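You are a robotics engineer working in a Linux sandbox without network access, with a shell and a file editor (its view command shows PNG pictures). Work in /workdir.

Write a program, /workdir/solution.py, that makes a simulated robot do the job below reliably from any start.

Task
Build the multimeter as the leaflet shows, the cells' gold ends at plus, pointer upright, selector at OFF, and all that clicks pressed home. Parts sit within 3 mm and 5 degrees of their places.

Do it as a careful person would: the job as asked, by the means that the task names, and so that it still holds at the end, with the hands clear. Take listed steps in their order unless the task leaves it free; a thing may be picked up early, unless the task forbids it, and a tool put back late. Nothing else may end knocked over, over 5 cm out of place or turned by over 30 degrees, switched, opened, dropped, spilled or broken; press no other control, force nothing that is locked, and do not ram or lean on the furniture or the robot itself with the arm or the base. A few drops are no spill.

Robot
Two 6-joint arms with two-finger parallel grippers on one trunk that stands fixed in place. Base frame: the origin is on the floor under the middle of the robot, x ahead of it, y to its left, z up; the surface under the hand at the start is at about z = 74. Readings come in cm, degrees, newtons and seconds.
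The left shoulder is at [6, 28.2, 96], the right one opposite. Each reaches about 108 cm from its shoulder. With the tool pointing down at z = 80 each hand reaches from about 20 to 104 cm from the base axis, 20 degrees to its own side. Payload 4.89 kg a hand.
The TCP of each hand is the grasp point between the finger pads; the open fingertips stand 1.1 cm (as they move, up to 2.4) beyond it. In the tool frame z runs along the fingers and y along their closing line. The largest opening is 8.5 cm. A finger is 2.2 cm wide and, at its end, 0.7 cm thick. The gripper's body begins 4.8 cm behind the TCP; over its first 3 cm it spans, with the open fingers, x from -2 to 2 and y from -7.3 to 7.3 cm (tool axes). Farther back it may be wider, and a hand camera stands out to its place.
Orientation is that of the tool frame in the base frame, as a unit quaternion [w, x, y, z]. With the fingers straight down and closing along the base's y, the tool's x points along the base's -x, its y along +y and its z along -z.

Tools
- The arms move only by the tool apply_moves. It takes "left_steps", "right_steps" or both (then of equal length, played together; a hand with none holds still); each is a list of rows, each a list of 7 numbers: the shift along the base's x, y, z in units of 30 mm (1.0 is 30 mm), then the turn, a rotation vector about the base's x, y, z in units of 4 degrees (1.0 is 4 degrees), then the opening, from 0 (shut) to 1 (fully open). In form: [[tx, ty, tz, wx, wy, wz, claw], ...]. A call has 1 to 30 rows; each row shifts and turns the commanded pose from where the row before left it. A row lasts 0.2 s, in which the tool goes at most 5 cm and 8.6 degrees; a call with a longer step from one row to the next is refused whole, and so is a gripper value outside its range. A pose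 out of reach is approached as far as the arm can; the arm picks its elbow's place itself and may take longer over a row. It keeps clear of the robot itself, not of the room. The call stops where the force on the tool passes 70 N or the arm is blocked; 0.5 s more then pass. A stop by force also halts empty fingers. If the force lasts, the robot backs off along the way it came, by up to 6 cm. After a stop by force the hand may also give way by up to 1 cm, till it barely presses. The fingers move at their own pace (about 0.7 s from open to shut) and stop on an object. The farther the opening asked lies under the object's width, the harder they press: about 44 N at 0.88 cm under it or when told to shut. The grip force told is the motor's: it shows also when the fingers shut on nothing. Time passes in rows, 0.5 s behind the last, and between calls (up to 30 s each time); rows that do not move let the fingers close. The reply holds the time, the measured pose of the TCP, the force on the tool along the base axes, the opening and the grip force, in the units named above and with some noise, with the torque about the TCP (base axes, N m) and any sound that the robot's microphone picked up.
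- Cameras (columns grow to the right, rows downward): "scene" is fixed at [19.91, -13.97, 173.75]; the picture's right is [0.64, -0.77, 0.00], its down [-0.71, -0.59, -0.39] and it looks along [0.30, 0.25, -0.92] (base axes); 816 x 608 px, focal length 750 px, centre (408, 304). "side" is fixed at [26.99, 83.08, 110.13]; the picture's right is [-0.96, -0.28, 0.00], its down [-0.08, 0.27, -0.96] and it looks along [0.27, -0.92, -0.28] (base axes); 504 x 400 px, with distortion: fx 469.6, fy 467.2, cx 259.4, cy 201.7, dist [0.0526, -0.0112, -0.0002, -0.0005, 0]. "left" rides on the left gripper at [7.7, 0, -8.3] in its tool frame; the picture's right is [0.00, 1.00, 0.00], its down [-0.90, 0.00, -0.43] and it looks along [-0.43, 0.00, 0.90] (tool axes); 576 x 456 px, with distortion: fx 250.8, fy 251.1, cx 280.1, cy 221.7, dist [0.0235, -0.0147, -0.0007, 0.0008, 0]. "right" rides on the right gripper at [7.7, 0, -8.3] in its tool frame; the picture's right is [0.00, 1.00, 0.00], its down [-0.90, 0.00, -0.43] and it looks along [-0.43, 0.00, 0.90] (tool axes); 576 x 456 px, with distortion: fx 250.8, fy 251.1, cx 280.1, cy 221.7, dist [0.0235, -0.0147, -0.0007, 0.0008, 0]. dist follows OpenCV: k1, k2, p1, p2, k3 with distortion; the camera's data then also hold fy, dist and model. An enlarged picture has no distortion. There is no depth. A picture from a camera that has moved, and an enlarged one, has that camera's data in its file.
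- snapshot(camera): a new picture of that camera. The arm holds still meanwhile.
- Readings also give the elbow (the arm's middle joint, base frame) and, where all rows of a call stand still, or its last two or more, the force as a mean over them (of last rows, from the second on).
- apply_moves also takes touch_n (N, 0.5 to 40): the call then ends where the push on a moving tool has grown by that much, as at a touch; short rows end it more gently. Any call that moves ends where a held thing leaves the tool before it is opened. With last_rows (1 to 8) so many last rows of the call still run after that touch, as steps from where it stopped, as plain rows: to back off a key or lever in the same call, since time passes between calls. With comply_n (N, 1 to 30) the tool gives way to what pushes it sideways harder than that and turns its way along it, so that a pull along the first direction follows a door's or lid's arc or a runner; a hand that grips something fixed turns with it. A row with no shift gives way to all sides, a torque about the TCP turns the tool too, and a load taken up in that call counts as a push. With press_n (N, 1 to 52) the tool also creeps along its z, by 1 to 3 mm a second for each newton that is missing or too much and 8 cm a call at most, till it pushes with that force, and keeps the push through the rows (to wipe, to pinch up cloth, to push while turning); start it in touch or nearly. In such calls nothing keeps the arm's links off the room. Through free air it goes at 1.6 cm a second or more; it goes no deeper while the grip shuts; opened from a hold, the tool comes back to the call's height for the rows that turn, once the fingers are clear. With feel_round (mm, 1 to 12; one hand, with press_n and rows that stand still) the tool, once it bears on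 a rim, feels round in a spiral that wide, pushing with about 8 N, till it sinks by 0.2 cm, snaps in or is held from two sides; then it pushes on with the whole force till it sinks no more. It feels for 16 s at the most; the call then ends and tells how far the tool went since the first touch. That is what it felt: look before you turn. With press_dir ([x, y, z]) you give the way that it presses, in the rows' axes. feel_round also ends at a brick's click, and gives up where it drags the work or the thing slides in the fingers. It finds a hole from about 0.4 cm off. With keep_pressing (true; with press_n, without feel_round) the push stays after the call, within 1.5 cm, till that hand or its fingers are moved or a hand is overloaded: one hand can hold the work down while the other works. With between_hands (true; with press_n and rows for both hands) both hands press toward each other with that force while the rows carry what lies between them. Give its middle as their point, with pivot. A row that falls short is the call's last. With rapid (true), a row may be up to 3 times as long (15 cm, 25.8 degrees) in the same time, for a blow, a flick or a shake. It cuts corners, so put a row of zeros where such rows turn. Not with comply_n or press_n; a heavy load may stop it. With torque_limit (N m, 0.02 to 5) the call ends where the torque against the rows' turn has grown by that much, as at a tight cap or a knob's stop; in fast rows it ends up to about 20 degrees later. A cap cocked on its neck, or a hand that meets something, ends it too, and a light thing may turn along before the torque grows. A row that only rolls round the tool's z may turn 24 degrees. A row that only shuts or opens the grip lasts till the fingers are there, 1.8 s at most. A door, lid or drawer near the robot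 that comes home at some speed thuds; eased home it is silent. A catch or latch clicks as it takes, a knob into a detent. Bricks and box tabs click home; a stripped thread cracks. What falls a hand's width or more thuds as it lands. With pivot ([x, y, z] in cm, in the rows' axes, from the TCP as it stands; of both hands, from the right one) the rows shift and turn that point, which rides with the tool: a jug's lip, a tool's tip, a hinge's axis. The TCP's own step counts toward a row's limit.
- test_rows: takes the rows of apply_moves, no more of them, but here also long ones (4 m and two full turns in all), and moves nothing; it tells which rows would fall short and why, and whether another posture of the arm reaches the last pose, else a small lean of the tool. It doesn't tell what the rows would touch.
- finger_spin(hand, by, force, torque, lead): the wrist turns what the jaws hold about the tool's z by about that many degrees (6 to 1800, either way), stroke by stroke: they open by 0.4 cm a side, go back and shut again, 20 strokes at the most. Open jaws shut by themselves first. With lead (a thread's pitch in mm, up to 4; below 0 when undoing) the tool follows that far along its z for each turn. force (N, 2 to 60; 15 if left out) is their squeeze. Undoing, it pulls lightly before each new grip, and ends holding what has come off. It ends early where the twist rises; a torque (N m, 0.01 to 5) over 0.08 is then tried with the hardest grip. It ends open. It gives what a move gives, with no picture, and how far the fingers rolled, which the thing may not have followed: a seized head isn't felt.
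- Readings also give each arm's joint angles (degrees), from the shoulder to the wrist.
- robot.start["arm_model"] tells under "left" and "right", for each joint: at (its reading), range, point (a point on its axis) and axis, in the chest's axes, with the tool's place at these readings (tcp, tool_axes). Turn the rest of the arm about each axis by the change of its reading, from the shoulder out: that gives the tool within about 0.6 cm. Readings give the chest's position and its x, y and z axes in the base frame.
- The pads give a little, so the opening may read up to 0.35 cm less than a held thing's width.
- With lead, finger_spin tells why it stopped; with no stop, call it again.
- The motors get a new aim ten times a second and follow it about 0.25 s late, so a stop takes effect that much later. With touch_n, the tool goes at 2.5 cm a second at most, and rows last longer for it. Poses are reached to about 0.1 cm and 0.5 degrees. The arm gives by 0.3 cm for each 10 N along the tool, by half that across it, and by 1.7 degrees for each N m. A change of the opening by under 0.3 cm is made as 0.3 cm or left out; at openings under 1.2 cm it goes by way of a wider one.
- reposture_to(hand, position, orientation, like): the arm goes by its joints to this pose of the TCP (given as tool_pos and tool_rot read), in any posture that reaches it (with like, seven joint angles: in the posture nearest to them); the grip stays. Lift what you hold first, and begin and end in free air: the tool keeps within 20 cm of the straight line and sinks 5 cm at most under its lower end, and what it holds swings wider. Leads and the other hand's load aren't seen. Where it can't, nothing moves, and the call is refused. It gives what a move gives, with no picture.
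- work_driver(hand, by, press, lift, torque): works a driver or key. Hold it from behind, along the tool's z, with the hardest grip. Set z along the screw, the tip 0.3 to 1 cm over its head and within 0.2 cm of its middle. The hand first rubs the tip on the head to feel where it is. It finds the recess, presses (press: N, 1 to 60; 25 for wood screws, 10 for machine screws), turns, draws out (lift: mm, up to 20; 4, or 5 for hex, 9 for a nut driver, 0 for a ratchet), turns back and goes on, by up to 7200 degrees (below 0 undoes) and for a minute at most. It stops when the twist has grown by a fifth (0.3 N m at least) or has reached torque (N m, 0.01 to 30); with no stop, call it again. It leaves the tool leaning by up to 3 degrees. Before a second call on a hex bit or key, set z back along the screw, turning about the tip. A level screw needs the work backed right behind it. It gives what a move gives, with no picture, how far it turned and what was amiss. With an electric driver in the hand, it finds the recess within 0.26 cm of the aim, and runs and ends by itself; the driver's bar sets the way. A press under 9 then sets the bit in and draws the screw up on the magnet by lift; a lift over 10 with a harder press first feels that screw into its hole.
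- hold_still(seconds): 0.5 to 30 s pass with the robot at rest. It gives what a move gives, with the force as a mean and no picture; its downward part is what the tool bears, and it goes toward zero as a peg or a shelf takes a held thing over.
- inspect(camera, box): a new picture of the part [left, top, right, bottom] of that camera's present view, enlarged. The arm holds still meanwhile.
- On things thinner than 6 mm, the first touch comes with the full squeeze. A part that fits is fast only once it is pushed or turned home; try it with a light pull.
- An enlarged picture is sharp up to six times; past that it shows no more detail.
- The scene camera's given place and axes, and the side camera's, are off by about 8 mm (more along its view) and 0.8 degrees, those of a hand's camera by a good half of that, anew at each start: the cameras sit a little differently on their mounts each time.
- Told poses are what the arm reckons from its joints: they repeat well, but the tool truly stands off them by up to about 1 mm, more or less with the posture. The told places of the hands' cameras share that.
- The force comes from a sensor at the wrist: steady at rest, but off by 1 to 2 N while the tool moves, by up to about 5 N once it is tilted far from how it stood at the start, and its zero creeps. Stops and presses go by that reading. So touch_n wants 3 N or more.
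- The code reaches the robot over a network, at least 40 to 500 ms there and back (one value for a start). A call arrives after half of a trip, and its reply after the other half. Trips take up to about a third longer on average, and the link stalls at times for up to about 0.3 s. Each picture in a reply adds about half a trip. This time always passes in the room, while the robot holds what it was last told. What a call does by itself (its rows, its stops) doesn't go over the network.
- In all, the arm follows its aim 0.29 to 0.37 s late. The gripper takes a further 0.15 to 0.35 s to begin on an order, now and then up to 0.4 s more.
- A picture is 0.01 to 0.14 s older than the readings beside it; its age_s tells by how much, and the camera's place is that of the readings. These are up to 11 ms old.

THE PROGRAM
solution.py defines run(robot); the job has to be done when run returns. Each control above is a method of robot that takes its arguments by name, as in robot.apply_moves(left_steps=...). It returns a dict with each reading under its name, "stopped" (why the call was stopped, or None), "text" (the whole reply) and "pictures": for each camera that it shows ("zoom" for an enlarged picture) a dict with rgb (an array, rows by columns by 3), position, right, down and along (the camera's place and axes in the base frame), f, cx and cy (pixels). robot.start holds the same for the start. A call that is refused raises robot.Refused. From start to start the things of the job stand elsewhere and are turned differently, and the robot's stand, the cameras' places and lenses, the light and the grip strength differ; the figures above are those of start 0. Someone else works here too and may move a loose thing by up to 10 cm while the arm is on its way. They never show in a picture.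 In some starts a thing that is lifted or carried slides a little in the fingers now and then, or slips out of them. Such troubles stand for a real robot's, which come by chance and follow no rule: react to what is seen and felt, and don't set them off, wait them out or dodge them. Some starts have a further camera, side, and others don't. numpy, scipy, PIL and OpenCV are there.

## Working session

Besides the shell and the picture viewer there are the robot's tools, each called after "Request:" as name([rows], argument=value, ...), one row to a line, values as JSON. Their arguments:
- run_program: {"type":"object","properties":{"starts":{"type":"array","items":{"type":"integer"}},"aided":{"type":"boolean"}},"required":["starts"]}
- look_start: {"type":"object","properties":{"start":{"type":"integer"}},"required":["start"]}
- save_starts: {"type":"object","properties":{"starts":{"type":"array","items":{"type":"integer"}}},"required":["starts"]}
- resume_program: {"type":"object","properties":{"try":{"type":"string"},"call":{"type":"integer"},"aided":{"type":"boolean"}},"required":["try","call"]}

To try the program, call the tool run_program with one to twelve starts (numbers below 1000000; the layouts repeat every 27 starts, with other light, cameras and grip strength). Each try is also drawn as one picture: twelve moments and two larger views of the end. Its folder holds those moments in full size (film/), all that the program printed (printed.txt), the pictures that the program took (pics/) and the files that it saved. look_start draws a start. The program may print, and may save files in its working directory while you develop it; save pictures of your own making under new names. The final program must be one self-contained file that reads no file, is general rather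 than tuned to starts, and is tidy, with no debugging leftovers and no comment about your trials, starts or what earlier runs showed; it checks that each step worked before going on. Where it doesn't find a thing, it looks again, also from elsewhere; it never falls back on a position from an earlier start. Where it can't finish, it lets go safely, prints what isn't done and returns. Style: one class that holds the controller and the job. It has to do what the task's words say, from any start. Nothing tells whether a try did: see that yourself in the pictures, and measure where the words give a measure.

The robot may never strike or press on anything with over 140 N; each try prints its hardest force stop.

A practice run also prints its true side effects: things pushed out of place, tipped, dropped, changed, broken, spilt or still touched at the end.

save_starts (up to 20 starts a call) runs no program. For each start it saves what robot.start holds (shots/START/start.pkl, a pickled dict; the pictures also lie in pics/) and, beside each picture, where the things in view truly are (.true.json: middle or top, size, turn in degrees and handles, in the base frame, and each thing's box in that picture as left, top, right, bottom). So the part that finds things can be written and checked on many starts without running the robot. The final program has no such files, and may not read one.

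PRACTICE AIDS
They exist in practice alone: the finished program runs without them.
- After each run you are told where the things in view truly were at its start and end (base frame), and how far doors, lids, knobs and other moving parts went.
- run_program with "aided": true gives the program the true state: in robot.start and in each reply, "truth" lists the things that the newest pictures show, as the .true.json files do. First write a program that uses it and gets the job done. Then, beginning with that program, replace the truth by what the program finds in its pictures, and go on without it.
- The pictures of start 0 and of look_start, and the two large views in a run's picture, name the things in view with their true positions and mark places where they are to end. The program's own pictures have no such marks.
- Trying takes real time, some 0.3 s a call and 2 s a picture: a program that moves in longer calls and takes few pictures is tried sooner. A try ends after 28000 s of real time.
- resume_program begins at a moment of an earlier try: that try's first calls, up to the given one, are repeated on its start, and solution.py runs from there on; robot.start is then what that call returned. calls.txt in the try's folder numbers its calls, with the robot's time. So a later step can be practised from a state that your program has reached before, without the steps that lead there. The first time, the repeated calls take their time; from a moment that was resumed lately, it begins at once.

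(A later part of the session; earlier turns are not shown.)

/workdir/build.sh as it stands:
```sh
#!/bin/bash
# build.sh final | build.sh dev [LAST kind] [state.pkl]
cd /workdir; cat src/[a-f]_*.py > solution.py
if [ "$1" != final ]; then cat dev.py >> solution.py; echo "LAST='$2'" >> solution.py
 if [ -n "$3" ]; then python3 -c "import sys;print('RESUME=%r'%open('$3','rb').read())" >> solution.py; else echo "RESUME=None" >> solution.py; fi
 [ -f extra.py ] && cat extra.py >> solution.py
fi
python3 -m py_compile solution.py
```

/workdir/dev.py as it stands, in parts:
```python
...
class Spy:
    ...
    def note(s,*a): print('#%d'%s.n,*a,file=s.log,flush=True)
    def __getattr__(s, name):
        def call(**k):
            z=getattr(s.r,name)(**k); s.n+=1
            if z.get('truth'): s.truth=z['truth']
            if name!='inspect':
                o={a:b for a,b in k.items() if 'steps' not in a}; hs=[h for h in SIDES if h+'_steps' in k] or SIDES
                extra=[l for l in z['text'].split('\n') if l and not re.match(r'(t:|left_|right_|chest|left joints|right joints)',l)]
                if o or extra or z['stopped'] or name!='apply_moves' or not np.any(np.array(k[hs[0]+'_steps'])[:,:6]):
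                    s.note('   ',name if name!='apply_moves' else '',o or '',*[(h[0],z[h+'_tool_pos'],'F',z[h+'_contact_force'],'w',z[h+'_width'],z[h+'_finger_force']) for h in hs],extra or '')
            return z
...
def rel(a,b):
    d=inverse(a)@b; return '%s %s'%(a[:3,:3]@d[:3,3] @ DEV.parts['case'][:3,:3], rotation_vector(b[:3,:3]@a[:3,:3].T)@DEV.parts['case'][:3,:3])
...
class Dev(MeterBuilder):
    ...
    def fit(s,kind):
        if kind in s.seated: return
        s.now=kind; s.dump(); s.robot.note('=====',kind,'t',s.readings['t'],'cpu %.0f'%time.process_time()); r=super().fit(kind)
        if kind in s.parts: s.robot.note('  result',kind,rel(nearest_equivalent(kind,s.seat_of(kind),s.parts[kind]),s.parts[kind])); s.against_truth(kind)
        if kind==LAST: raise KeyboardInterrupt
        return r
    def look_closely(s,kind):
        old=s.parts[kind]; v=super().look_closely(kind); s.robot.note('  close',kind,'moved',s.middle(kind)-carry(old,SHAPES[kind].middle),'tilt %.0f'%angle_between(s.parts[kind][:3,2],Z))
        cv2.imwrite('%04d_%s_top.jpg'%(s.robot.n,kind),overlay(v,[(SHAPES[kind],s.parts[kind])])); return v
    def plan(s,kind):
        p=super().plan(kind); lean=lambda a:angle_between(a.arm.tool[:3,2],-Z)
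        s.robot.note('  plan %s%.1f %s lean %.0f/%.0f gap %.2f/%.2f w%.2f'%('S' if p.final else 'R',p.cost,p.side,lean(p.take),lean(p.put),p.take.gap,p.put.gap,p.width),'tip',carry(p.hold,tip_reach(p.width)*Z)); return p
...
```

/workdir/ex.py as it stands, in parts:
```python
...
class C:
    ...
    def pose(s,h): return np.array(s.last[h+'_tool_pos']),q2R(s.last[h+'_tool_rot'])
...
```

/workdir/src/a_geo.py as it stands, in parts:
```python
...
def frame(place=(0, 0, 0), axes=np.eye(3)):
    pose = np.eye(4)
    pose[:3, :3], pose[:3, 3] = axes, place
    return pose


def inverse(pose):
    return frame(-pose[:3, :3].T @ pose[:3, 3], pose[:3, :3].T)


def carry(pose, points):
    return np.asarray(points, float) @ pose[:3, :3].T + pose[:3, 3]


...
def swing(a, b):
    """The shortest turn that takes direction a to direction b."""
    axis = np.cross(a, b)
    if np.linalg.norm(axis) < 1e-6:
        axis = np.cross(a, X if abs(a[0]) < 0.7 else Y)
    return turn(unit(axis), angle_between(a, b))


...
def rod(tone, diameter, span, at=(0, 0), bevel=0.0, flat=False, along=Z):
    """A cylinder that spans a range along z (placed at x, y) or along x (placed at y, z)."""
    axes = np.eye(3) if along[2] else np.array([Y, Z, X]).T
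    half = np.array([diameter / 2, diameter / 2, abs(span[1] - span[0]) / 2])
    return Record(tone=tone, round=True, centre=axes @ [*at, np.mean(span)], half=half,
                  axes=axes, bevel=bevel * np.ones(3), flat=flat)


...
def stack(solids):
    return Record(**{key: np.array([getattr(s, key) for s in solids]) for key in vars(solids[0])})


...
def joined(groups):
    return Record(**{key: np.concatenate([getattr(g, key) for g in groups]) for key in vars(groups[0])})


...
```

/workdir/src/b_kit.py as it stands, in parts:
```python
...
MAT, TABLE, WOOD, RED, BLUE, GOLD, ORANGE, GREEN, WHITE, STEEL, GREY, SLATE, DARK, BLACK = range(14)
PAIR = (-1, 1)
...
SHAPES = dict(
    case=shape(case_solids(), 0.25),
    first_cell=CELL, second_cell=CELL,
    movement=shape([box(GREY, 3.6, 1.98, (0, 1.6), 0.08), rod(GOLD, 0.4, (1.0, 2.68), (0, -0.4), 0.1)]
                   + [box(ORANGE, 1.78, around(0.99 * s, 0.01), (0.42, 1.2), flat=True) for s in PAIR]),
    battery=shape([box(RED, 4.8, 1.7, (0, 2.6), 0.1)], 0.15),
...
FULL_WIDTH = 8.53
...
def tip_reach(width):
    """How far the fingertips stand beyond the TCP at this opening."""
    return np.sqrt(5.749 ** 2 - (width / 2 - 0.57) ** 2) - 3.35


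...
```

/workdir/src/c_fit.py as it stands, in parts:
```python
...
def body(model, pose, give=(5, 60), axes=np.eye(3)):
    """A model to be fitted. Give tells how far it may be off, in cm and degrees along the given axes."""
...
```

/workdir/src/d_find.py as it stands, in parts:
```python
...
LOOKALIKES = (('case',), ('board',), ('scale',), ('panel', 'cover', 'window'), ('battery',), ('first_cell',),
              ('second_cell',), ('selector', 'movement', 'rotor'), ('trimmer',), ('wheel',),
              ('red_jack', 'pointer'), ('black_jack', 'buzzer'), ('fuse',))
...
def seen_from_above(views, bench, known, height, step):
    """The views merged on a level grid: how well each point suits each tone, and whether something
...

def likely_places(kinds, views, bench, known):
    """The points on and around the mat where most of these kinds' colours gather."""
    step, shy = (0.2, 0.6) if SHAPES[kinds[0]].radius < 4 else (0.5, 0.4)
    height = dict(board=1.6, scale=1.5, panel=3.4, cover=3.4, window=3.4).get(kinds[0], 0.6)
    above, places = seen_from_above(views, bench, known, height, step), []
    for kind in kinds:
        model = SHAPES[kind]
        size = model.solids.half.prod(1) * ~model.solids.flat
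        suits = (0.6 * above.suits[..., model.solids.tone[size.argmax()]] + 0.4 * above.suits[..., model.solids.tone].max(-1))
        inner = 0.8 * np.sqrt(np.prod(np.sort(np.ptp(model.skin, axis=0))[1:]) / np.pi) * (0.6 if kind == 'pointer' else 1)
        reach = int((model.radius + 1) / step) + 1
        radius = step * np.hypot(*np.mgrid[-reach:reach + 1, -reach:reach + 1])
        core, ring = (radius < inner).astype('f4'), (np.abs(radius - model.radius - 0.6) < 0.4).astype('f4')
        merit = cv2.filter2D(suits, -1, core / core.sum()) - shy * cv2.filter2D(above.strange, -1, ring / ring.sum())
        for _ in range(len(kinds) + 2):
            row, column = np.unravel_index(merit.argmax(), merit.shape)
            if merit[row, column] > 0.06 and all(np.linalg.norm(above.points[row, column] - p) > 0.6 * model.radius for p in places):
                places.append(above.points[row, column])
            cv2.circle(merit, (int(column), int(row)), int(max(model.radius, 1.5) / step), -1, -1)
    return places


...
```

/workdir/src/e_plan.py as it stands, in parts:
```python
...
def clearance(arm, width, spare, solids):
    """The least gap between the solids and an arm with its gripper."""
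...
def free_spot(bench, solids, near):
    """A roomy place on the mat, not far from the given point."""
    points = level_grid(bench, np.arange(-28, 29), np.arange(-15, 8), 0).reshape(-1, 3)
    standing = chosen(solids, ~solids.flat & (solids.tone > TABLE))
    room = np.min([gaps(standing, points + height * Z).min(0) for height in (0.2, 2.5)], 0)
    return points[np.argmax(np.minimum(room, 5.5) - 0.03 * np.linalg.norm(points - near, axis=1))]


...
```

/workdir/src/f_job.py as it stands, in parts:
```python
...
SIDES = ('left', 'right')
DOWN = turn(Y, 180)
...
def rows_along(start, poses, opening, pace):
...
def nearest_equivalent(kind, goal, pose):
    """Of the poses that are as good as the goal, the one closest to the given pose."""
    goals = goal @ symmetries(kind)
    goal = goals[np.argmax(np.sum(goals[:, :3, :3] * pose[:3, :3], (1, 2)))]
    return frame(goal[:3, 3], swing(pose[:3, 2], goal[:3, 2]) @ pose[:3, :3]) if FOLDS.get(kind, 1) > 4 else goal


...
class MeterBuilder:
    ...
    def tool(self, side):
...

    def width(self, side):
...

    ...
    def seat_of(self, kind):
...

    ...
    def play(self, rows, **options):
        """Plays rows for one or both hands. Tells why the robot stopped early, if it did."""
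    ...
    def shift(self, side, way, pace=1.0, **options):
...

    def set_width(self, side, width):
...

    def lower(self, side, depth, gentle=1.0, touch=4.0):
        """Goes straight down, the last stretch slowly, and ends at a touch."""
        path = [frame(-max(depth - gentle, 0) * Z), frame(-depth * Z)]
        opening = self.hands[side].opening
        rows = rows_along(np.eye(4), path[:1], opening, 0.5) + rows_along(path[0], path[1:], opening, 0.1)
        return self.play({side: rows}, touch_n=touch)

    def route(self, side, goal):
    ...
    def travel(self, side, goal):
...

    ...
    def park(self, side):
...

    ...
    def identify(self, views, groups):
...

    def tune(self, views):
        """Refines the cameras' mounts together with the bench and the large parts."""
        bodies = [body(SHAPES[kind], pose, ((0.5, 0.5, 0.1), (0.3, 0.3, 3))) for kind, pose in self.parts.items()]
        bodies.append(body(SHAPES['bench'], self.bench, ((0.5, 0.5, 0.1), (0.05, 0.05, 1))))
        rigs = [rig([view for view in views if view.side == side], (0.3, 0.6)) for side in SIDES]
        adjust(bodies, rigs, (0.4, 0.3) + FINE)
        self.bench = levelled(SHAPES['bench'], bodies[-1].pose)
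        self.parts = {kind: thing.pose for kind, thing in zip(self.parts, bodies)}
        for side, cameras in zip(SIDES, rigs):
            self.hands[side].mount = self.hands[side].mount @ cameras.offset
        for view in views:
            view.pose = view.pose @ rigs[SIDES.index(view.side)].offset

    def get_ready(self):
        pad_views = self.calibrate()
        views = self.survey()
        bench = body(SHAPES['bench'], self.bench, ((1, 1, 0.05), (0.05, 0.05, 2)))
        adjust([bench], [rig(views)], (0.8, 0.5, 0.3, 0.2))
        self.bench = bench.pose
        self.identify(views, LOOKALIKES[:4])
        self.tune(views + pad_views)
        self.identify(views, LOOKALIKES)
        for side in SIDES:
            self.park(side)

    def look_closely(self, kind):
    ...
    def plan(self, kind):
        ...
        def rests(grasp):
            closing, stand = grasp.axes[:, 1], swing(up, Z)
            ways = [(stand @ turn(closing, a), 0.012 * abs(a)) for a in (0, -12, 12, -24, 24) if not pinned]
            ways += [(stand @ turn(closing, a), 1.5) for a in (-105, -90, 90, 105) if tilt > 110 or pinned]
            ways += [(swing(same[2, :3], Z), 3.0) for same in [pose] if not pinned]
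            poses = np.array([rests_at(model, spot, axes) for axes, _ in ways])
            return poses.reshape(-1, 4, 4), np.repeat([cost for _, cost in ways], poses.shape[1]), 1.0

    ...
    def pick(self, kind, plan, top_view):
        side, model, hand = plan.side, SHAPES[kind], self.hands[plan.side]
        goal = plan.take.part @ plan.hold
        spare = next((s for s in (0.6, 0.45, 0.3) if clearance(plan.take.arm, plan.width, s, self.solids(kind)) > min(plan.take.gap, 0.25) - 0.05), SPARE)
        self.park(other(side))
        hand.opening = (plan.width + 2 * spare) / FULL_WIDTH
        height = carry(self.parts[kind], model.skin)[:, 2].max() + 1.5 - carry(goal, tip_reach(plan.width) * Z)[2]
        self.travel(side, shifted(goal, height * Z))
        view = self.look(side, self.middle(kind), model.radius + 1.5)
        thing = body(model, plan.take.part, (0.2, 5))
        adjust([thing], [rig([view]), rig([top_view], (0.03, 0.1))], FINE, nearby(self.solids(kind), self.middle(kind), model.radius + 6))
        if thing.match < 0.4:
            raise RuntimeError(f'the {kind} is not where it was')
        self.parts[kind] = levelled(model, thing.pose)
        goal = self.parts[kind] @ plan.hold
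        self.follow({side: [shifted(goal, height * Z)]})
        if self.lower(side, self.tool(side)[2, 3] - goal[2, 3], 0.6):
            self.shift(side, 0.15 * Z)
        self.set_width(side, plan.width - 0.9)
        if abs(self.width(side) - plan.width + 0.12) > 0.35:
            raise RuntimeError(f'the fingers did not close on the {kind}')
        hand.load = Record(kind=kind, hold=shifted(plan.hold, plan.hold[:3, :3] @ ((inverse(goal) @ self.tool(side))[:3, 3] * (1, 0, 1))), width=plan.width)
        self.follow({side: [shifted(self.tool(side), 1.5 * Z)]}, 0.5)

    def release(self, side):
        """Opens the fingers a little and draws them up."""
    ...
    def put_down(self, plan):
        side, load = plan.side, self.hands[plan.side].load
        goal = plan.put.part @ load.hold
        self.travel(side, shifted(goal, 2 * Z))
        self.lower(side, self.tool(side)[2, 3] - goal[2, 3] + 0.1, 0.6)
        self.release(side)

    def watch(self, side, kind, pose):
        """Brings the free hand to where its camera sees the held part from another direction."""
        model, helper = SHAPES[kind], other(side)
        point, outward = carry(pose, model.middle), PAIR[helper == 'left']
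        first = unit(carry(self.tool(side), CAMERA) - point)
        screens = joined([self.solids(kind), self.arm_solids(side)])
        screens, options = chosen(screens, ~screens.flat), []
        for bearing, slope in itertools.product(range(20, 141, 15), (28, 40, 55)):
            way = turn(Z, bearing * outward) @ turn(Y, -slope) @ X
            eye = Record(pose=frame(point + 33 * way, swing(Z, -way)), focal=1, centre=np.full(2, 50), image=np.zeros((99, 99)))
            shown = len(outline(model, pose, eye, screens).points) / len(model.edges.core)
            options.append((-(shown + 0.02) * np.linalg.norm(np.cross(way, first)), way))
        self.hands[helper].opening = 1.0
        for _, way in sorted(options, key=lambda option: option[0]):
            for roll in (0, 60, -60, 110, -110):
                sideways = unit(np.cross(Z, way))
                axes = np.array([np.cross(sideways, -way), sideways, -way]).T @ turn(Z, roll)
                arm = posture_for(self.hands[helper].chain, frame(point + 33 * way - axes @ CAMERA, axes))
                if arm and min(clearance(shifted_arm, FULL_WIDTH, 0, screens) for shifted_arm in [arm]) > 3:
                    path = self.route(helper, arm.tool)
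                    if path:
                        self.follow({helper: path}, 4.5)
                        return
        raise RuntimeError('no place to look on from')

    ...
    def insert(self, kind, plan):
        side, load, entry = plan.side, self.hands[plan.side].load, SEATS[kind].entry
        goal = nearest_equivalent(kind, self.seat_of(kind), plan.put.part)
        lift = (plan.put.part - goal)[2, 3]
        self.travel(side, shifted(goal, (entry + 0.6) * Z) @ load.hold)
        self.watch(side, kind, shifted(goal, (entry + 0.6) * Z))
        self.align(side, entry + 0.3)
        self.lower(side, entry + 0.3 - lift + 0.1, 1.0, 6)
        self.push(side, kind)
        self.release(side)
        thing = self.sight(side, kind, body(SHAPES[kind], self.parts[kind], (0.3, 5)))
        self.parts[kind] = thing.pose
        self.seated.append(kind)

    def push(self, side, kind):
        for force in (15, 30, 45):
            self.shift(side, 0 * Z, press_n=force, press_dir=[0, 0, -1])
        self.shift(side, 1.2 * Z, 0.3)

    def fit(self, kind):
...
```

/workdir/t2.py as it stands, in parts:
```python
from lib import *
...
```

```bash
cd /workdir && ls runs runs/016_start3 runs/017_start3 start0/pics; ls v | head -100; cat t9.py t3.py sv.py mont.py
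```

```text
runs:
003_start4
004_start4
005_start4
006_start4
007_start23
008_start4
009_start0
009_start1
009_start2
010_start10
010_start11
010_start12
010_start13
010_start14
010_start3
010_start4
010_start5
010_start6
010_start7
010_start8
010_start9
011_start15
011_start16
011_start17
011_start18
011_start19
011_start20
011_start21
011_start22
011_start23
011_start24
011_start25
011_start26
012_start4
013_start4
014_start0
014_start8
015_start3
016_start3
017_start3

runs/016_start3:
0025_first_cell_top.jpg
0029_first_cell_pick.jpg
0029_first_cell_pick.pkl
0037_first_cell_sight.jpg
0037_first_cell_sight.pkl
calls.txt
film
film.png
log.txt
pics
printed.txt
solution.py
state_0023.pkl

runs/017_start3:
0043_first_cell_top.jpg
0058_first_cell_top.jpg
0073_first_cell_top.jpg
0088_first_cell_top.jpg
0103_first_cell_top.jpg
0118_first_cell_top.jpg
calls.txt
film
film.png
log.txt
pics
printed.txt
solution.py
x_0.3_0.2.jpg
x_0.3_0.4.jpg
x_0.3_0.9.jpg
x_0.45_0.4.jpg
x_0.45_0.9.jpg
x_0.6_0.9.jpg

start0/pics:
000_left.json
000_left.png
000_right.json
000_right.png
000_scene.json
000_scene.png
000_side.json
000_side.png
a.png
a1.png
a2.png
a20.png
a3.png
a4.png
b.png
b0.png
b1.png
b2.png
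b3.png
b4.png
b5.png
b6.png
b7.png
b8.png
big.png
c.png
casem.png
d.png
found0.pkl
found1.pkl
found10.pkl
found11.pkl
found12.pkl
found13.pkl
found14.pkl
found15.pkl
found16.pkl
found17.pkl
found18.pkl
found19.pkl
found2.pkl
found20.pkl
found21.pkl
found22.pkl
found23.pkl
found24.pkl
found25.pkl
found26.pkl
found3.pkl
found4.pkl
found5.pkl
found6.pkl
found7.pkl
found8.pkl
found9.pkl
lab0.pkl
lab1.pkl
lab10.pkl
lab11.pkl
lab12.pkl
lab13.pkl
lab14.pkl
lab15.pkl
lab16.pkl
lab17.pkl
lab18.pkl
lab19.pkl
lab2.pkl
lab20.pkl
lab21.pkl
lab22.pkl
lab23.pkl
lab24.pkl
lab25.pkl
lab26.pkl
lab3.pkl
lab4.pkl
lab5.pkl
lab6.pkl
lab7.pkl
lab8.pkl
lab9.pkl
leaf.png
mounts.pkl
o0.png
o1.png
o1.txt
o2.png
o2.txt
o3.png
o4.png
pix.pkl
sm.png
from lib import *
start=pickle.load(open('shots/0/start.pkl','rb'))
for s in map(int,sys.argv[1:]):
    start=pickle.load(open('shots/%d/start.pkl'%s,'rb'))
    m=MeterBuilder(Record(start=start)); m.bench,m.leaflet,P=pickle.load(open('v/found%d.pkl'%s,'rb')); m.parts={k:levelled(SHAPES[k],p) for k,p in P.items()}
    out=[]
    for k in SEATS:
        if k not in m.parts: m.parts[k]=m.seat_of(k); out.append(k+':missing'); continue
        line=''
        for n in range(4):
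            t0=time.time()
            try: p=m.plan(k)
            except RuntimeError as e: line+=' FAIL'; break
            lean=lambda a:angle_between(a.arm.tool[:3,2],-Z)
            line+=' %s%.1f %s %.0f/%.0f g%.2f/%.2f'%('S' if p.final else 'R',p.cost,p.side[0],lean(p.take),lean(p.put),p.take.gap,p.put.gap)+(' %.0fs'%(time.time()-t0) if time.time()-t0>5 else '')
            if p.final: break
            q=p.put.part; up=np.argmax(np.abs(q[2,:3])); A=swing(q[:3,up]*np.sign(q[2,up]),Z)@q[:3,:3]; c=carry(q,SHAPES[k].middle)
            m.parts[k]=frame(c*(1,1,0)+m.bench[2,3]*Z-A@SHAPES[k].middle*(1,1,0)-(SHAPES[k].skin@A.T)[:,2].min()*Z,A)
        if len(sys.argv)==2 or not p.final or n>0 or p.cost>1.2: out.append(k+':'+line)
        m.parts[k]=m.seat_of(k)
    print(s,('\n' if len(sys.argv)==2 else ' | ').join(out),flush=True)
from lib import *
from t2 import setup,M
NAMES={'meter case':'case','block battery':'battery','switch rotor':'rotor','scale plate':'scale','round cell':'cell','battery cover':'cover','range board':'board','meter fuse':'fuse','buzzer':'buzzer','zero trimmer':'trimmer','range panel':'panel','range selector':'selector','zero wheel':'wheel','red jack':'red_jack','black jack':'black_jack'}
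def run(s,verbose=False):
    t0=time.time()
    V,B,F,tint=setup(s); B[2,3]=75.0
    Lf=find_leaflet(V[6:],B); known=room_solids(B,Lf); T=truth(s)['things']; found=[]; line=[]
    for kinds in LOOKALIKES:
        if kinds[0]=='battery':
            for h in('left','right'):
                pass
            hs=[('left' if 'left' in f else 'right') for f in sorted(glob.glob(rundir(s)+'/g*.pkl'))]; R=[]
            for h in('left','right'):
                W=[mkview(rundir(s)+'/f%d_%s.pkl'%(w,h),M[s,h]) for w in (30,100)]
                for v in W: v.marks=[body(shape(pad_solids(v.width),.1),v.tool)]
                R.append(rig([v for v,k in zip(V,hs) if k==h]+W,(.3,.6)))
            bs=[body(f.model,f.pose,((.5,.5,.1),(.3,.3,3))) for f in found]+[body(SHAPES['bench'],B,((.5,.5,.02),(.05,.05,1)))]
            adjust(bs,R,(.3,.2,.14,.1,.07,.05))
            for v,k in zip(V,hs): v.pose=v.pose@R[k=='right'].offset
            B=bs[-1].pose; known=room_solids(B,Lf)
            for f,b in zip(found,bs): f.pose=b.pose; known=joined([known,placed(f.model.solids,f.pose)])
        fits=tell_apart(kinds,V[:6],B,known)
        line+=[k+':NONE' for k in kinds if k not in [f.kind for f in fits]]
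        for f in fits:
            found.append(f); known=joined([known,placed(f.model.solids,f.pose)]); kind=f.kind
            c=middle_of(f); tt=[t for t in T if NAMES[t['name']]==kind or NAMES[t['name']]=='cell' and 'cell' in kind]
            e=min([np.linalg.norm(c-t['centre']) for t in tt],default=-1)
            if e>(1.2 if 'cell' in kind else .7) or f.merit<.55: line.append('%s:e%.1f m%.2f c%.2f'%(kind,e,f.merit,f.colour))
    print(s,'%.0fs'%(time.time()-t0),'leaf %.1f'%(inverse(B)@Lf)[1,3],' | '.join(line),flush=True)
    pickle.dump((B,Lf,{f.kind:f.pose for f in found}),open('v/found%d.pkl'%s,'wb'))
    return V,found
if __name__=='__main__':
    S=[int(a) for a in sys.argv[1:]]
    for s in S: V,found=run(s,len(S)==1)
    if len(S)==1: grid([draw(v,[(f.model,f.pose) for f in found]) for v in V[:6]],3)
import meas,glob,pickle,numpy as np,cv2,json
def rundir(s): return glob.glob('runs/%s_start%d'%('009' if s<3 else '010' if s<15 else '011',s))[0]
def survey(s): return [meas.load(f,np.eye(4)) for f in sorted(glob.glob(rundir(s)+'/g*.pkl'))]
def truth(s):
    return json.load(open(glob.glob('shots/%d/pics/*scene.true.json'%s)[0]))
import sys,cv2,numpy as np
def mont(files,out,cols=2,scale=1.0):
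    ims=[cv2.imread(f) for f in files]
    h=max(i.shape[0] for i in ims);w=max(i.shape[1] for i in ims)
    rows=(len(ims)+cols-1)//cols
    M=np.zeros((rows*h,cols*w,3),np.uint8)
    for k,i in enumerate(ims):
        M[k//cols*h:k//cols*h+i.shape[0],k%cols*w:k%cols*w+i.shape[1]]=i
    if scale!=1: M=cv2.resize(M,None,fx=scale,fy=scale,interpolation=cv2.INTER_AREA if scale<1 else cv2.INTER_CUBIC)
    cv2.imwrite(out,M)
if __name__=='__main__':
    mont(sys.argv[4:],sys.argv[1],int(sys.argv[2]),float(sys.argv[3]))
```

View /workdir/start0/pics/000_scene.png

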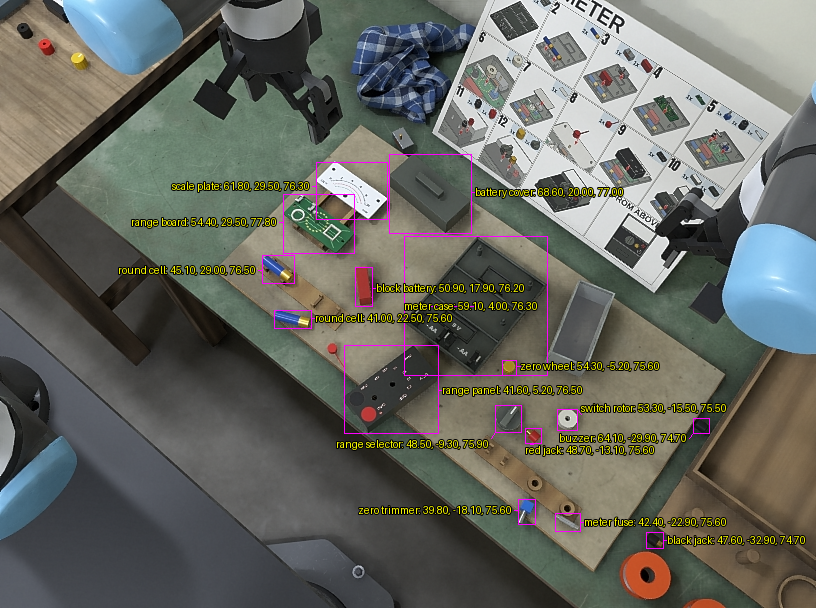

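View /workdir/v/leaf.png

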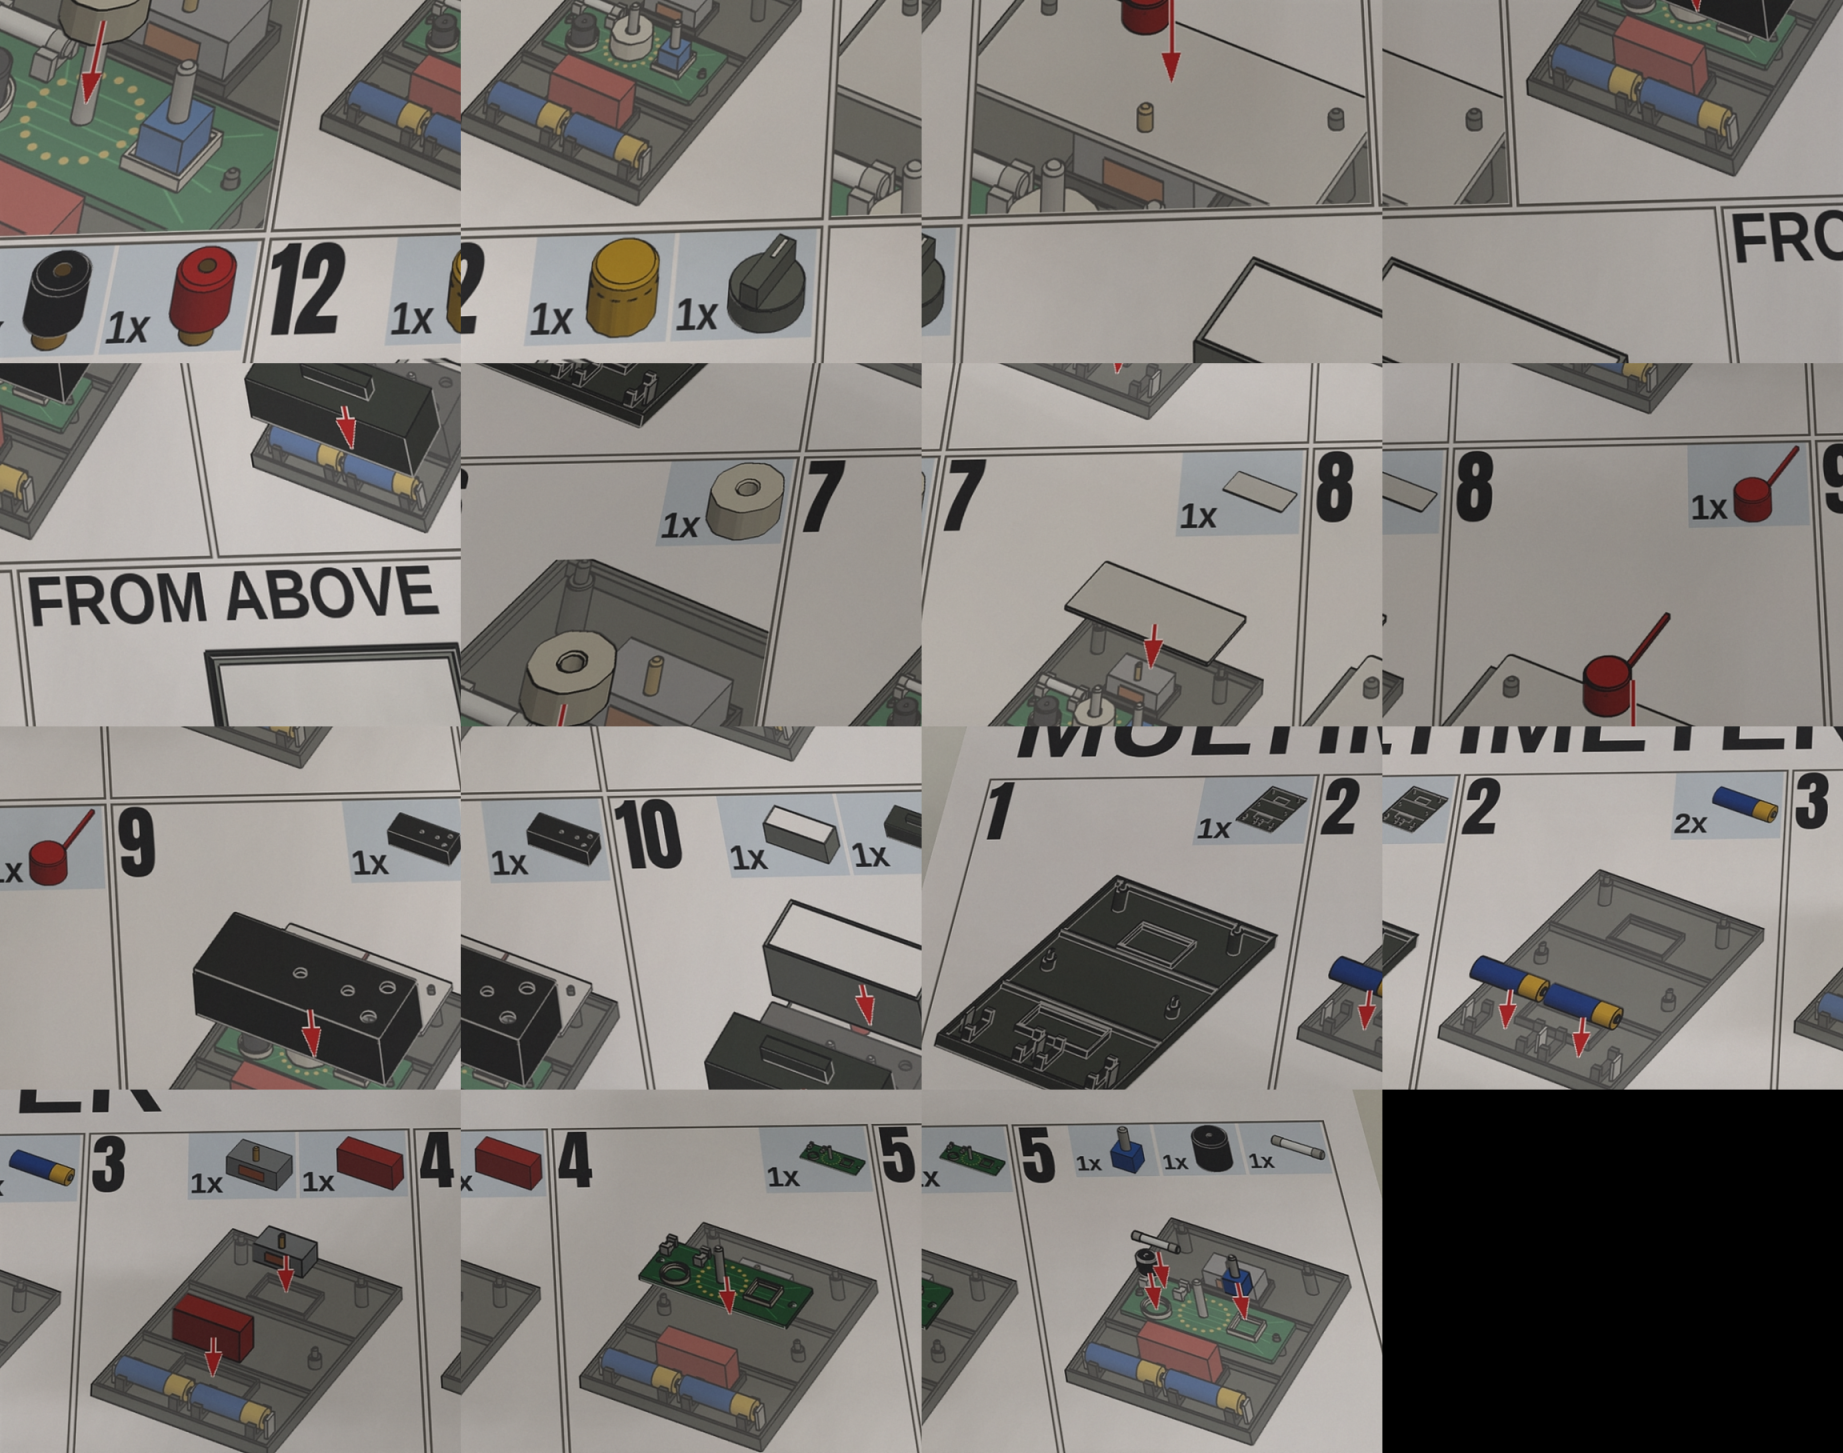

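```bash
cd /workdir && cat runs/016_start3/log.txt | cut -c1-260; cat runs/016_start3/calls.txt | cut -c1-150 | head -40
```

```text
#1       ('l', [43.99, 22.02, 117.98], 'F', [0.7, 0.2, -0.4], 'w', 8.52, 0.1) ('r', [44.0, -21.95, 118.04], 'F', [-0.1, 0.1, 0.0], 'w', 8.52, 0.1) ["left joints allow a turn about the tool's z of: [180.0, -160.0]", "right joints allow a turn about the tool's z
#2       ('l', [44.02, 22.02, 117.99], 'F', [0.8, -0.1, -0.3], 'w', 2.57, 0.1) ('r', [44.0, -21.95, 118.04], 'F', [-0.1, 0.1, -0.1], 'w', 2.6, 0.1) ["left joints allow a turn about the tool's z of: [180.0, -160.0]", "right joints allow a turn about the tool's 
#5       ('l', [44.02, 22.02, 117.98], 'F', [0.9, 0.0, -0.2], 'w', 8.52, 0.1) ('r', [44.0, -21.95, 118.04], 'F', [-0.2, 0.0, 0.0], 'w', 8.52, 0.0) ["left joints allow a turn about the tool's z of: [180.0, -160.0]", "right joints allow a turn about the tool's z
#10       ('l', [33.04, 24.45, 99.67], 'F', [0.9, 0.4, -0.1], 'w', 8.52, 0.1) ('r', [32.95, -12.52, 99.59], 'F', [0.1, -0.1, 0.4], 'w', 8.52, 0.1) ["left joints allow a turn about the tool's z of: [100.0, -240.0]", "right joints allow a turn about the tool's z
#13       ('l', [32.94, 5.58, 99.58], 'F', [0.3, -0.1, -0.9], 'w', 8.52, 0.2) ('r', [33.0, -31.41, 99.59], 'F', [0.0, 0.4, -0.3], 'w', 8.52, 0.1) ["left joints allow a turn about the tool's z of: [130.0, -210.0]", "right joints allow a turn about the tool's z 
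#16       ('l', [51.0, 20.4, 99.59], 'F', [0.6, 0.5, -1.2], 'w', 8.52, 0.2) ('r', [51.01, -16.58, 99.6], 'F', [-0.1, -0.1, 0.1], 'w', 8.52, 0.1) ["left joints allow a turn about the tool's z of: [260.0, -90.0]", "right joints allow a turn about the tool's z of
#19       ('l', [51.01, 39.44, 99.62], 'F', [0.2, 0.0, -0.8], 'w', 8.52, 0.1) ('r', [51.02, 2.38, 99.6], 'F', [-0.3, -0.6, -0.4], 'w', 8.52, 0.0) ["left joints allow a turn about the tool's z of: [230.0, -110.0]", "right joints allow a turn about the tool's z 
#22       ('l', [38.96, 45.96, 101.69], 'F', [1.3, 0.0, -1.1], 'w', 8.52, 0.0) ["left joints allow a turn about the tool's z of: [140.0, -200.0]"]
#23       ('r', [39.02, -37.98, 101.81], 'F', [-0.2, 0.7, 0.3], 'w', 8.52, 0.0) ["right joints allow a turn about the tool's z of: [190.0, -150.0]"]
#23 ready; bench [44.03  4.03 74.77] missing []
#23   truth case err [-0.02 -0.11 -0.21] tilt 0 vs 0 in case [-0.11  0.02  1.65]
#23   truth battery err [-0.07 -0.07 -0.04] tilt 0 vs 0 in case [-14.3   -5.59   1.58]
#23   truth rotor err [-0.11 -0.04 -0.11] tilt 0 vs 0 in case [ 32.12 -20.95  -0.05]
#23   truth scale err [-0.05 -0.06  0.05] tilt 0 vs 0 in case [-25.61   2.69   1.68]
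#23   truth second_cell err [-0.02 -0.1  -0.05] tilt 90 vs 158 in case [-16.28 -23.9    0.12]
#23   truth first_cell err [-0.07 -0.09 -0.09] tilt 90 vs 0 in case [ -9.29 -16.19   1.  ]
#23   truth cover err [-0.08 -0.06  0.03] tilt 0 vs 0 in case [-16.12   9.51   2.35]
#23   truth board err [-0.05 -0.06  0.06] tilt 0 vs 0 in case [-25.6   -4.7    3.19]
#23   truth fuse err [-0.08 -0.02  0.09] tilt 72 vs 0 in case [  3.81 -18.28   0.58]
#23   truth buzzer err [-0.01 -0.04 -0.13] tilt 0 vs 0 in case [  8.61 -12.07   0.97]
#23   truth trimmer err [-0.03 -0.01  0.05] tilt 113 vs 90 in case [30.28  9.55  0.89]
#23   truth panel err [-0.07 -0.02  0.13] tilt 0 vs 0 in case [14.9  -0.96  1.83]
#23   truth selector err [-0.05 -0.02  0.06] tilt 0 vs 0 in case [26.9  -2.95  1.22]
#23   truth wheel err [-0.09  0.04 -0.14] tilt 0 vs 0 in case [29.49  5.65  0.9 ]
#23   truth red_jack err [-0.06 -0.05  0.05] tilt 90 vs 90 in case [21.5  -7.76  0.94]
#23   truth black_jack err [0.02 0.01 0.23] tilt 106 vs 90 in case [27.8  -8.65  0.93]
#23 ===== first_cell t 57.3 cpu 28
#24       ('l', [35.54, 13.14, 87.23], 'F', [0.8, -0.5, -0.1], 'w', 8.52, 0.1) ["left joints allow a turn about the tool's z of: [200.0, -150.0]"]
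#25   close first_cell moved [0.05 0.05 0.12] tilt 90
#25   plan S0.8 right lean 0/0 gap 0.51/0.15 w1.45 tip [-0.35  0.   -0.05]
#26       ('l', [38.91, 46.0, 101.78], 'F', [0.2, 0.1, -0.7], 'w', 8.52, 0.1) ["left joints allow a turn about the tool's z of: [140.0, -200.0]"]
#27       ('r', [27.82, 13.28, 101.79], 'F', [0.1, -0.8, -0.2], 'w', 2.69, 0.1) ["right joints allow a turn about the tool's z of: [240.0, -100.0]"]
#28       ('r', [27.86, 13.27, 80.18], 'F', [0.1, 0.2, 0.1], 'w', 2.69, 0.0) ["right joints allow a turn about the tool's z of: [240.0, -100.0]"]
#29   fit pick [[-0.05 -0.04  0.16] [ 0.59 -0.71 -0.21] m0.94 n288] cam [ 0.01 -0.02 -0.01][0.07 0.05 0.02]
#30       ('r', [27.8, 13.22, 80.41], 'F', [-0.4, 0.2, -0.2], 'w', 2.69, 0.0) ["right joints allow a turn about the tool's z of: [240.0, -100.0]"]
#31      {'touch_n': 4.0} ('r', [27.83, 13.27, 77.82], 'F', [-0.2, 0.0, 0.0], 'w', 2.69, 0.2) ["right joints allow a turn about the tool's z of: [240.0, -100.0]"]
#32       ('r', [27.83, 13.27, 77.83], 'F', [0.0, 0.0, 0.5], 'w', 1.39, 32.4) ["right joints allow a turn about the tool's z of: [240.0, -100.0]"]
#33       ('r', [27.81, 13.25, 79.32], 'F', [-0.1, -0.1, -0.5], 'w', 1.39, 31.9) ["right joints allow a turn about the tool's z of: [240.0, -100.0]"]
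#34       ('r', [37.23, 6.61, 79.92], 'F', [-0.2, -0.1, 0.1], 'w', 1.33, 45.3) ["right joints allow a turn about the tool's z of: [220.0, -130.0]"]
#35       ('l', [36.24, 28.98, 90.86], 'F', [1.7, -1.5, 0.0], 'w', 8.52, 0.1) ["left joints allow a turn about the tool's z of: [170.0, -180.0]"]
#37   fit sight [[-0.07 -0.04  0.03] [-0.   -0.01  0.28] m0.67 n429] [[ 0.12 -0.06 -0.12] [ 0.   -1.4  -0.33] m0.46 n172] cam [ 0.01  0.   -0.01][0.02 0.09 0.07]
#38       ('r', [37.18, 6.7, 79.98], 'F', [-0.1, 0.2, -0.2], 'w', 0.59, 0.1) ["right joints allow a turn about the tool's z of: [220.0, -120.0]", 'stopped in row 1 (right hand): the held thing left the tool; the commanded pose is now the measured one']
#38 Traceback (most recent call last):
  File "solution.py", line 1586, in run
    try: DEV.build()
         ~~~~~~~~~^^
  File "solution.py", line 1508, in build
    self.fit(kind)
    ~~~~~~~~^^^^^^
  File "solution.py", line 1573, in fit
    s.now=kind; s.dump(); s.robot.note('=====',kind,'t',s.readings['t'],'cpu %.0f'%time.process_time()); r=super().fit(kind)
                                                                                                           ~~~~~~~~~~~^^^^^^
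  File "solution.py", line 1501, in fit
    self.insert(kind, plan)
    ~~~~~~~~~~~^^^^^^^^^^^^
  File "solution.py", line 1482, in insert
    self.align(side, entry + 0.3)
    ~~~~~~~~~~^^^^^^^^^^^^^^^^^^^
  File "solution.py", line 1472, in align
    self.follow({side: [goal @ load.hold]}, 0.5)
    ~~~~~~~~~~~^^^^^^^^^^^^^^^^^^^^^^^^^^^^^^^^^
  File "solution.py", line 1181, in follow
    raise RuntimeError(stop)
RuntimeError: stopped in row 1 (right hand): the held thing left the tool; the commanded pose is now the measured one

1 2.8 s apply_moves
2 4.8 s apply_moves
3 4.9 s inspect
4 5.2 s inspect
5 7.3 s apply_moves
6 7.4 s inspect
7 7.7 s inspect
8 9.0 s inspect
9 9.3 s inspect
10 12.4 s apply_moves
11 12.6 s inspect
12 12.8 s inspect
13 14.7 s apply_moves
14 14.8 s inspect
15 15.1 s inspect
16 20.0 s apply_moves
17 20.1 s inspect
18 20.4 s inspect
19 22.4 s apply_moves
20 22.6 s inspect
21 22.8 s inspect
22 53.5 s apply_moves
23 57.3 s apply_moves
24 61.3 s apply_moves
25 61.5 s inspect
26 70.4 s apply_moves
27 78.1 s apply_moves
28 80.1 s apply_moves
29 80.2 s inspect
30 81.4 s apply_moves
31 84.4 s apply_moves
32 86.0 s apply_moves
33 87.4 s apply_moves
34 90.8 s apply_moves
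35 94.9 s apply_moves
36 95.1 s inspect
37 95.3 s inspect
38 96.4 s apply_moves
```

```bash
cd /workdir && python3 - <<'EOF'
import re
p='src/f_job.py'; s=open(p).read()
s=s.replace('''    def lower(self, side, depth, gentle=1.0, touch=4.0):
        """Goes straight down, the last stretch slowly, and ends at a touch."""
        path = [frame(-max(depth - gentle, 0) * Z), frame(-depth * Z)]
        opening = self.hands[side].opening
        rows = rows_along(np.eye(4), path[:1], opening, 0.5) + rows_along(path[0], path[1:], opening, 0.1)
        return self.play({side: rows}, touch_n=touch)
''','''    def lower(self, side, height, gentle=1.0):
        """Goes straight down to this height, the last stretch slowly. Tells whether something is in
        the way, which only a second stop at the same place shows for sure."""
        opening, stopped_at = self.hands[side].opening, np.inf
        while stopped_at - self.tool(side)[2, 3] > 0.08:
            depth = self.tool(side)[2, 3] - height
            if stopped_at < np.inf or self.readings['stopped']:
                stopped_at = self.tool(side)[2, 3]
            path = [frame(-max(depth - gentle, 0) * Z), frame(-depth * Z)]
            rows = rows_along(np.eye(4), path[:1], opening, 0.5) + rows_along(path[0], path[1:], opening, 0.1)
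            if not self.play({side: rows}, touch_n=5):
                return False
        return True
''')
s=s.replace('''    def tune(self, views):''','''    def feel_mat(self, side, clutter):
        """The height of the mat, felt with the fingertips at a bare spot."""
        solids = joined([self.solids(), clutter])
        spot = free_spot(self.bench, solids, carry(self.bench, (20 * PAIR[side == 'right'], -5, 0)))
        self.hands[side].opening = 0.15
        self.travel(side, frame(spot + 4 * Z, DOWN))
        self.lower(side, spot[2] + tip_reach(self.width(side)) - 0.8, 1.6)
        height = self.tool(side)[2, 3] - tip_reach(self.width(side))
        self.park(side)
        return height

    def tune(self, views):''')
s=s.replace('''        bodies.append(body(SHAPES['bench'], self.bench, ((0.5, 0.5, 0.1), (0.05, 0.05, 1))))''','''        bodies.append(body(SHAPES['bench'], self.bench, ((0.5, 0.5, 0.002), (0.01, 0.01, 1))))''')
s=s.replace('''        self.tune(views + pad_views)
        self.identify(views, LOOKALIKES)
        for side in SIDES:
            self.park(side)
''','''        clutter = unexplained(views, self.bench, self.solids())
        self.park('right')
        self.bench[2, 3] = np.mean([self.feel_mat(side, clutter) for side in SIDES])
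        self.parts['case'] = frame((*self.parts['case'][:2, 3], self.bench[2, 3]), self.parts['case'][:3, :3])
        self.tune(views + pad_views)
        self.identify(views, LOOKALIKES)
''')
s=s.replace('''        if self.lower(side, self.tool(side)[2, 3] - goal[2, 3], 0.6):''','''        if self.lower(side, goal[2, 3], 0.6):''')
s=s.replace("self.set_width(side, plan.width - 0.9)","self.set_width(side, plan.width - 0.4)")
s=s.replace("self.lower(side, self.tool(side)[2, 3] - goal[2, 3] + 0.1, 0.6)","self.lower(side, goal[2, 3] - 0.1, 0.6)")
s=s.replace("self.lower(side, entry + 0.3 - lift + 0.1, 1.0, 6)","self.lower(side, self.tool(side)[2, 3] - (entry + 0.3 - lift + 0.1), 1.0)")
s=s.replace('''        for force in (15, 30, 45):
            self.shift(side, 0 * Z, press_n=force, press_dir=[0, 0, -1])
        self.shift(side, 1.2 * Z, 0.3)
''','''        for force in (8, 16, 28):
            self.play({side: [[0] * 6 + [self.hands[side].opening]] * 5}, press_n=force, press_dir=[0, 0, -1])
''')
s=s.replace("if arm and min(clearance(shifted_arm, FULL_WIDTH, 0, screens) for shifted_arm in [arm]) > 3:","if arm and clearance(arm, FULL_WIDTH, 0, screens) > 3:")
s=s.replace("ways += [(swing(same[2, :3], Z), 3.0) for same in [pose] if not pinned]","ways += [(swing(pose[2, :3], Z), 3.0)] * (not pinned)")
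open(p,'w').write(s)
p='src/d_find.py'; s=open(p).read()
s=s.replace('''def likely_places(''','''def unexplained(views, bench, known):
    """Posts that stand for whatever the views show besides the known solids."""
    above = seen_from_above(views, bench, known, 0.6, 0.4)
    spots = above.points[::2, ::2][above.strange[::2, ::2] > 0.5]
    return stack([rod(BLACK, 1.0, (z - 1.5, z + 1.5), (x, y)) for x, y, z in [(0, 0, 0), *spots]])


def likely_places(''')
open(p,'w').write(s)
p='dev.py'; s=open(p).read()
s=s.replace("if l and not re.match(r'(t:|left_|right_|chest|left joints|right joints)',l)]","if l and not re.match(r'(t:|left_|right_|chest|left joints|right joints)',l) and 'joints allow' not in l]")
s=s.replace("extra=[l for l","extra=[l.replace('; the commanded pose is now the measured one','').replace('the force on the tool changed by as much as was asked','TOUCH') for l")
s=s.replace("r=super().fit(kind)\n","""r=None
        for attempt in range(3):
            try: r=super().fit(kind); break
            except RuntimeError as e:
                s.robot.note('  TROUBLE',e,traceback.extract_tb(e.__traceback__)[2].name)
                for h in SIDES:
                    if s.hands[h].load: s.release(h)
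                    s.shift(h,3*Z)
                if attempt==2: raise
""")
s=s.replace("    def look_closely(s,kind):","""    def push(s,side,kind):
        ld=s.hands[side].load; p=s.tool(side)@inverse(ld.hold); s.robot.note('  before push',rel(nearest_equivalent(kind,s.seat_of(kind),p),p)); super().push(side,kind)
    def look_closely(s,kind):""")
open(p,'w').write(s)
EOF
grep -n "allow" -r runs/016_start3/log.txt | head -1 | cut -c100-400; ./build.sh dev
```

```text
, 118.04], 'F', [-0.1, 0.1, 0.0], 'w', 8.52, 0.1) ["left joints allow a turn about the tool's z of: [180.0, -160.0]", "right joints allow a turn about the tool's z of: [160.0, -180.0]"]
```

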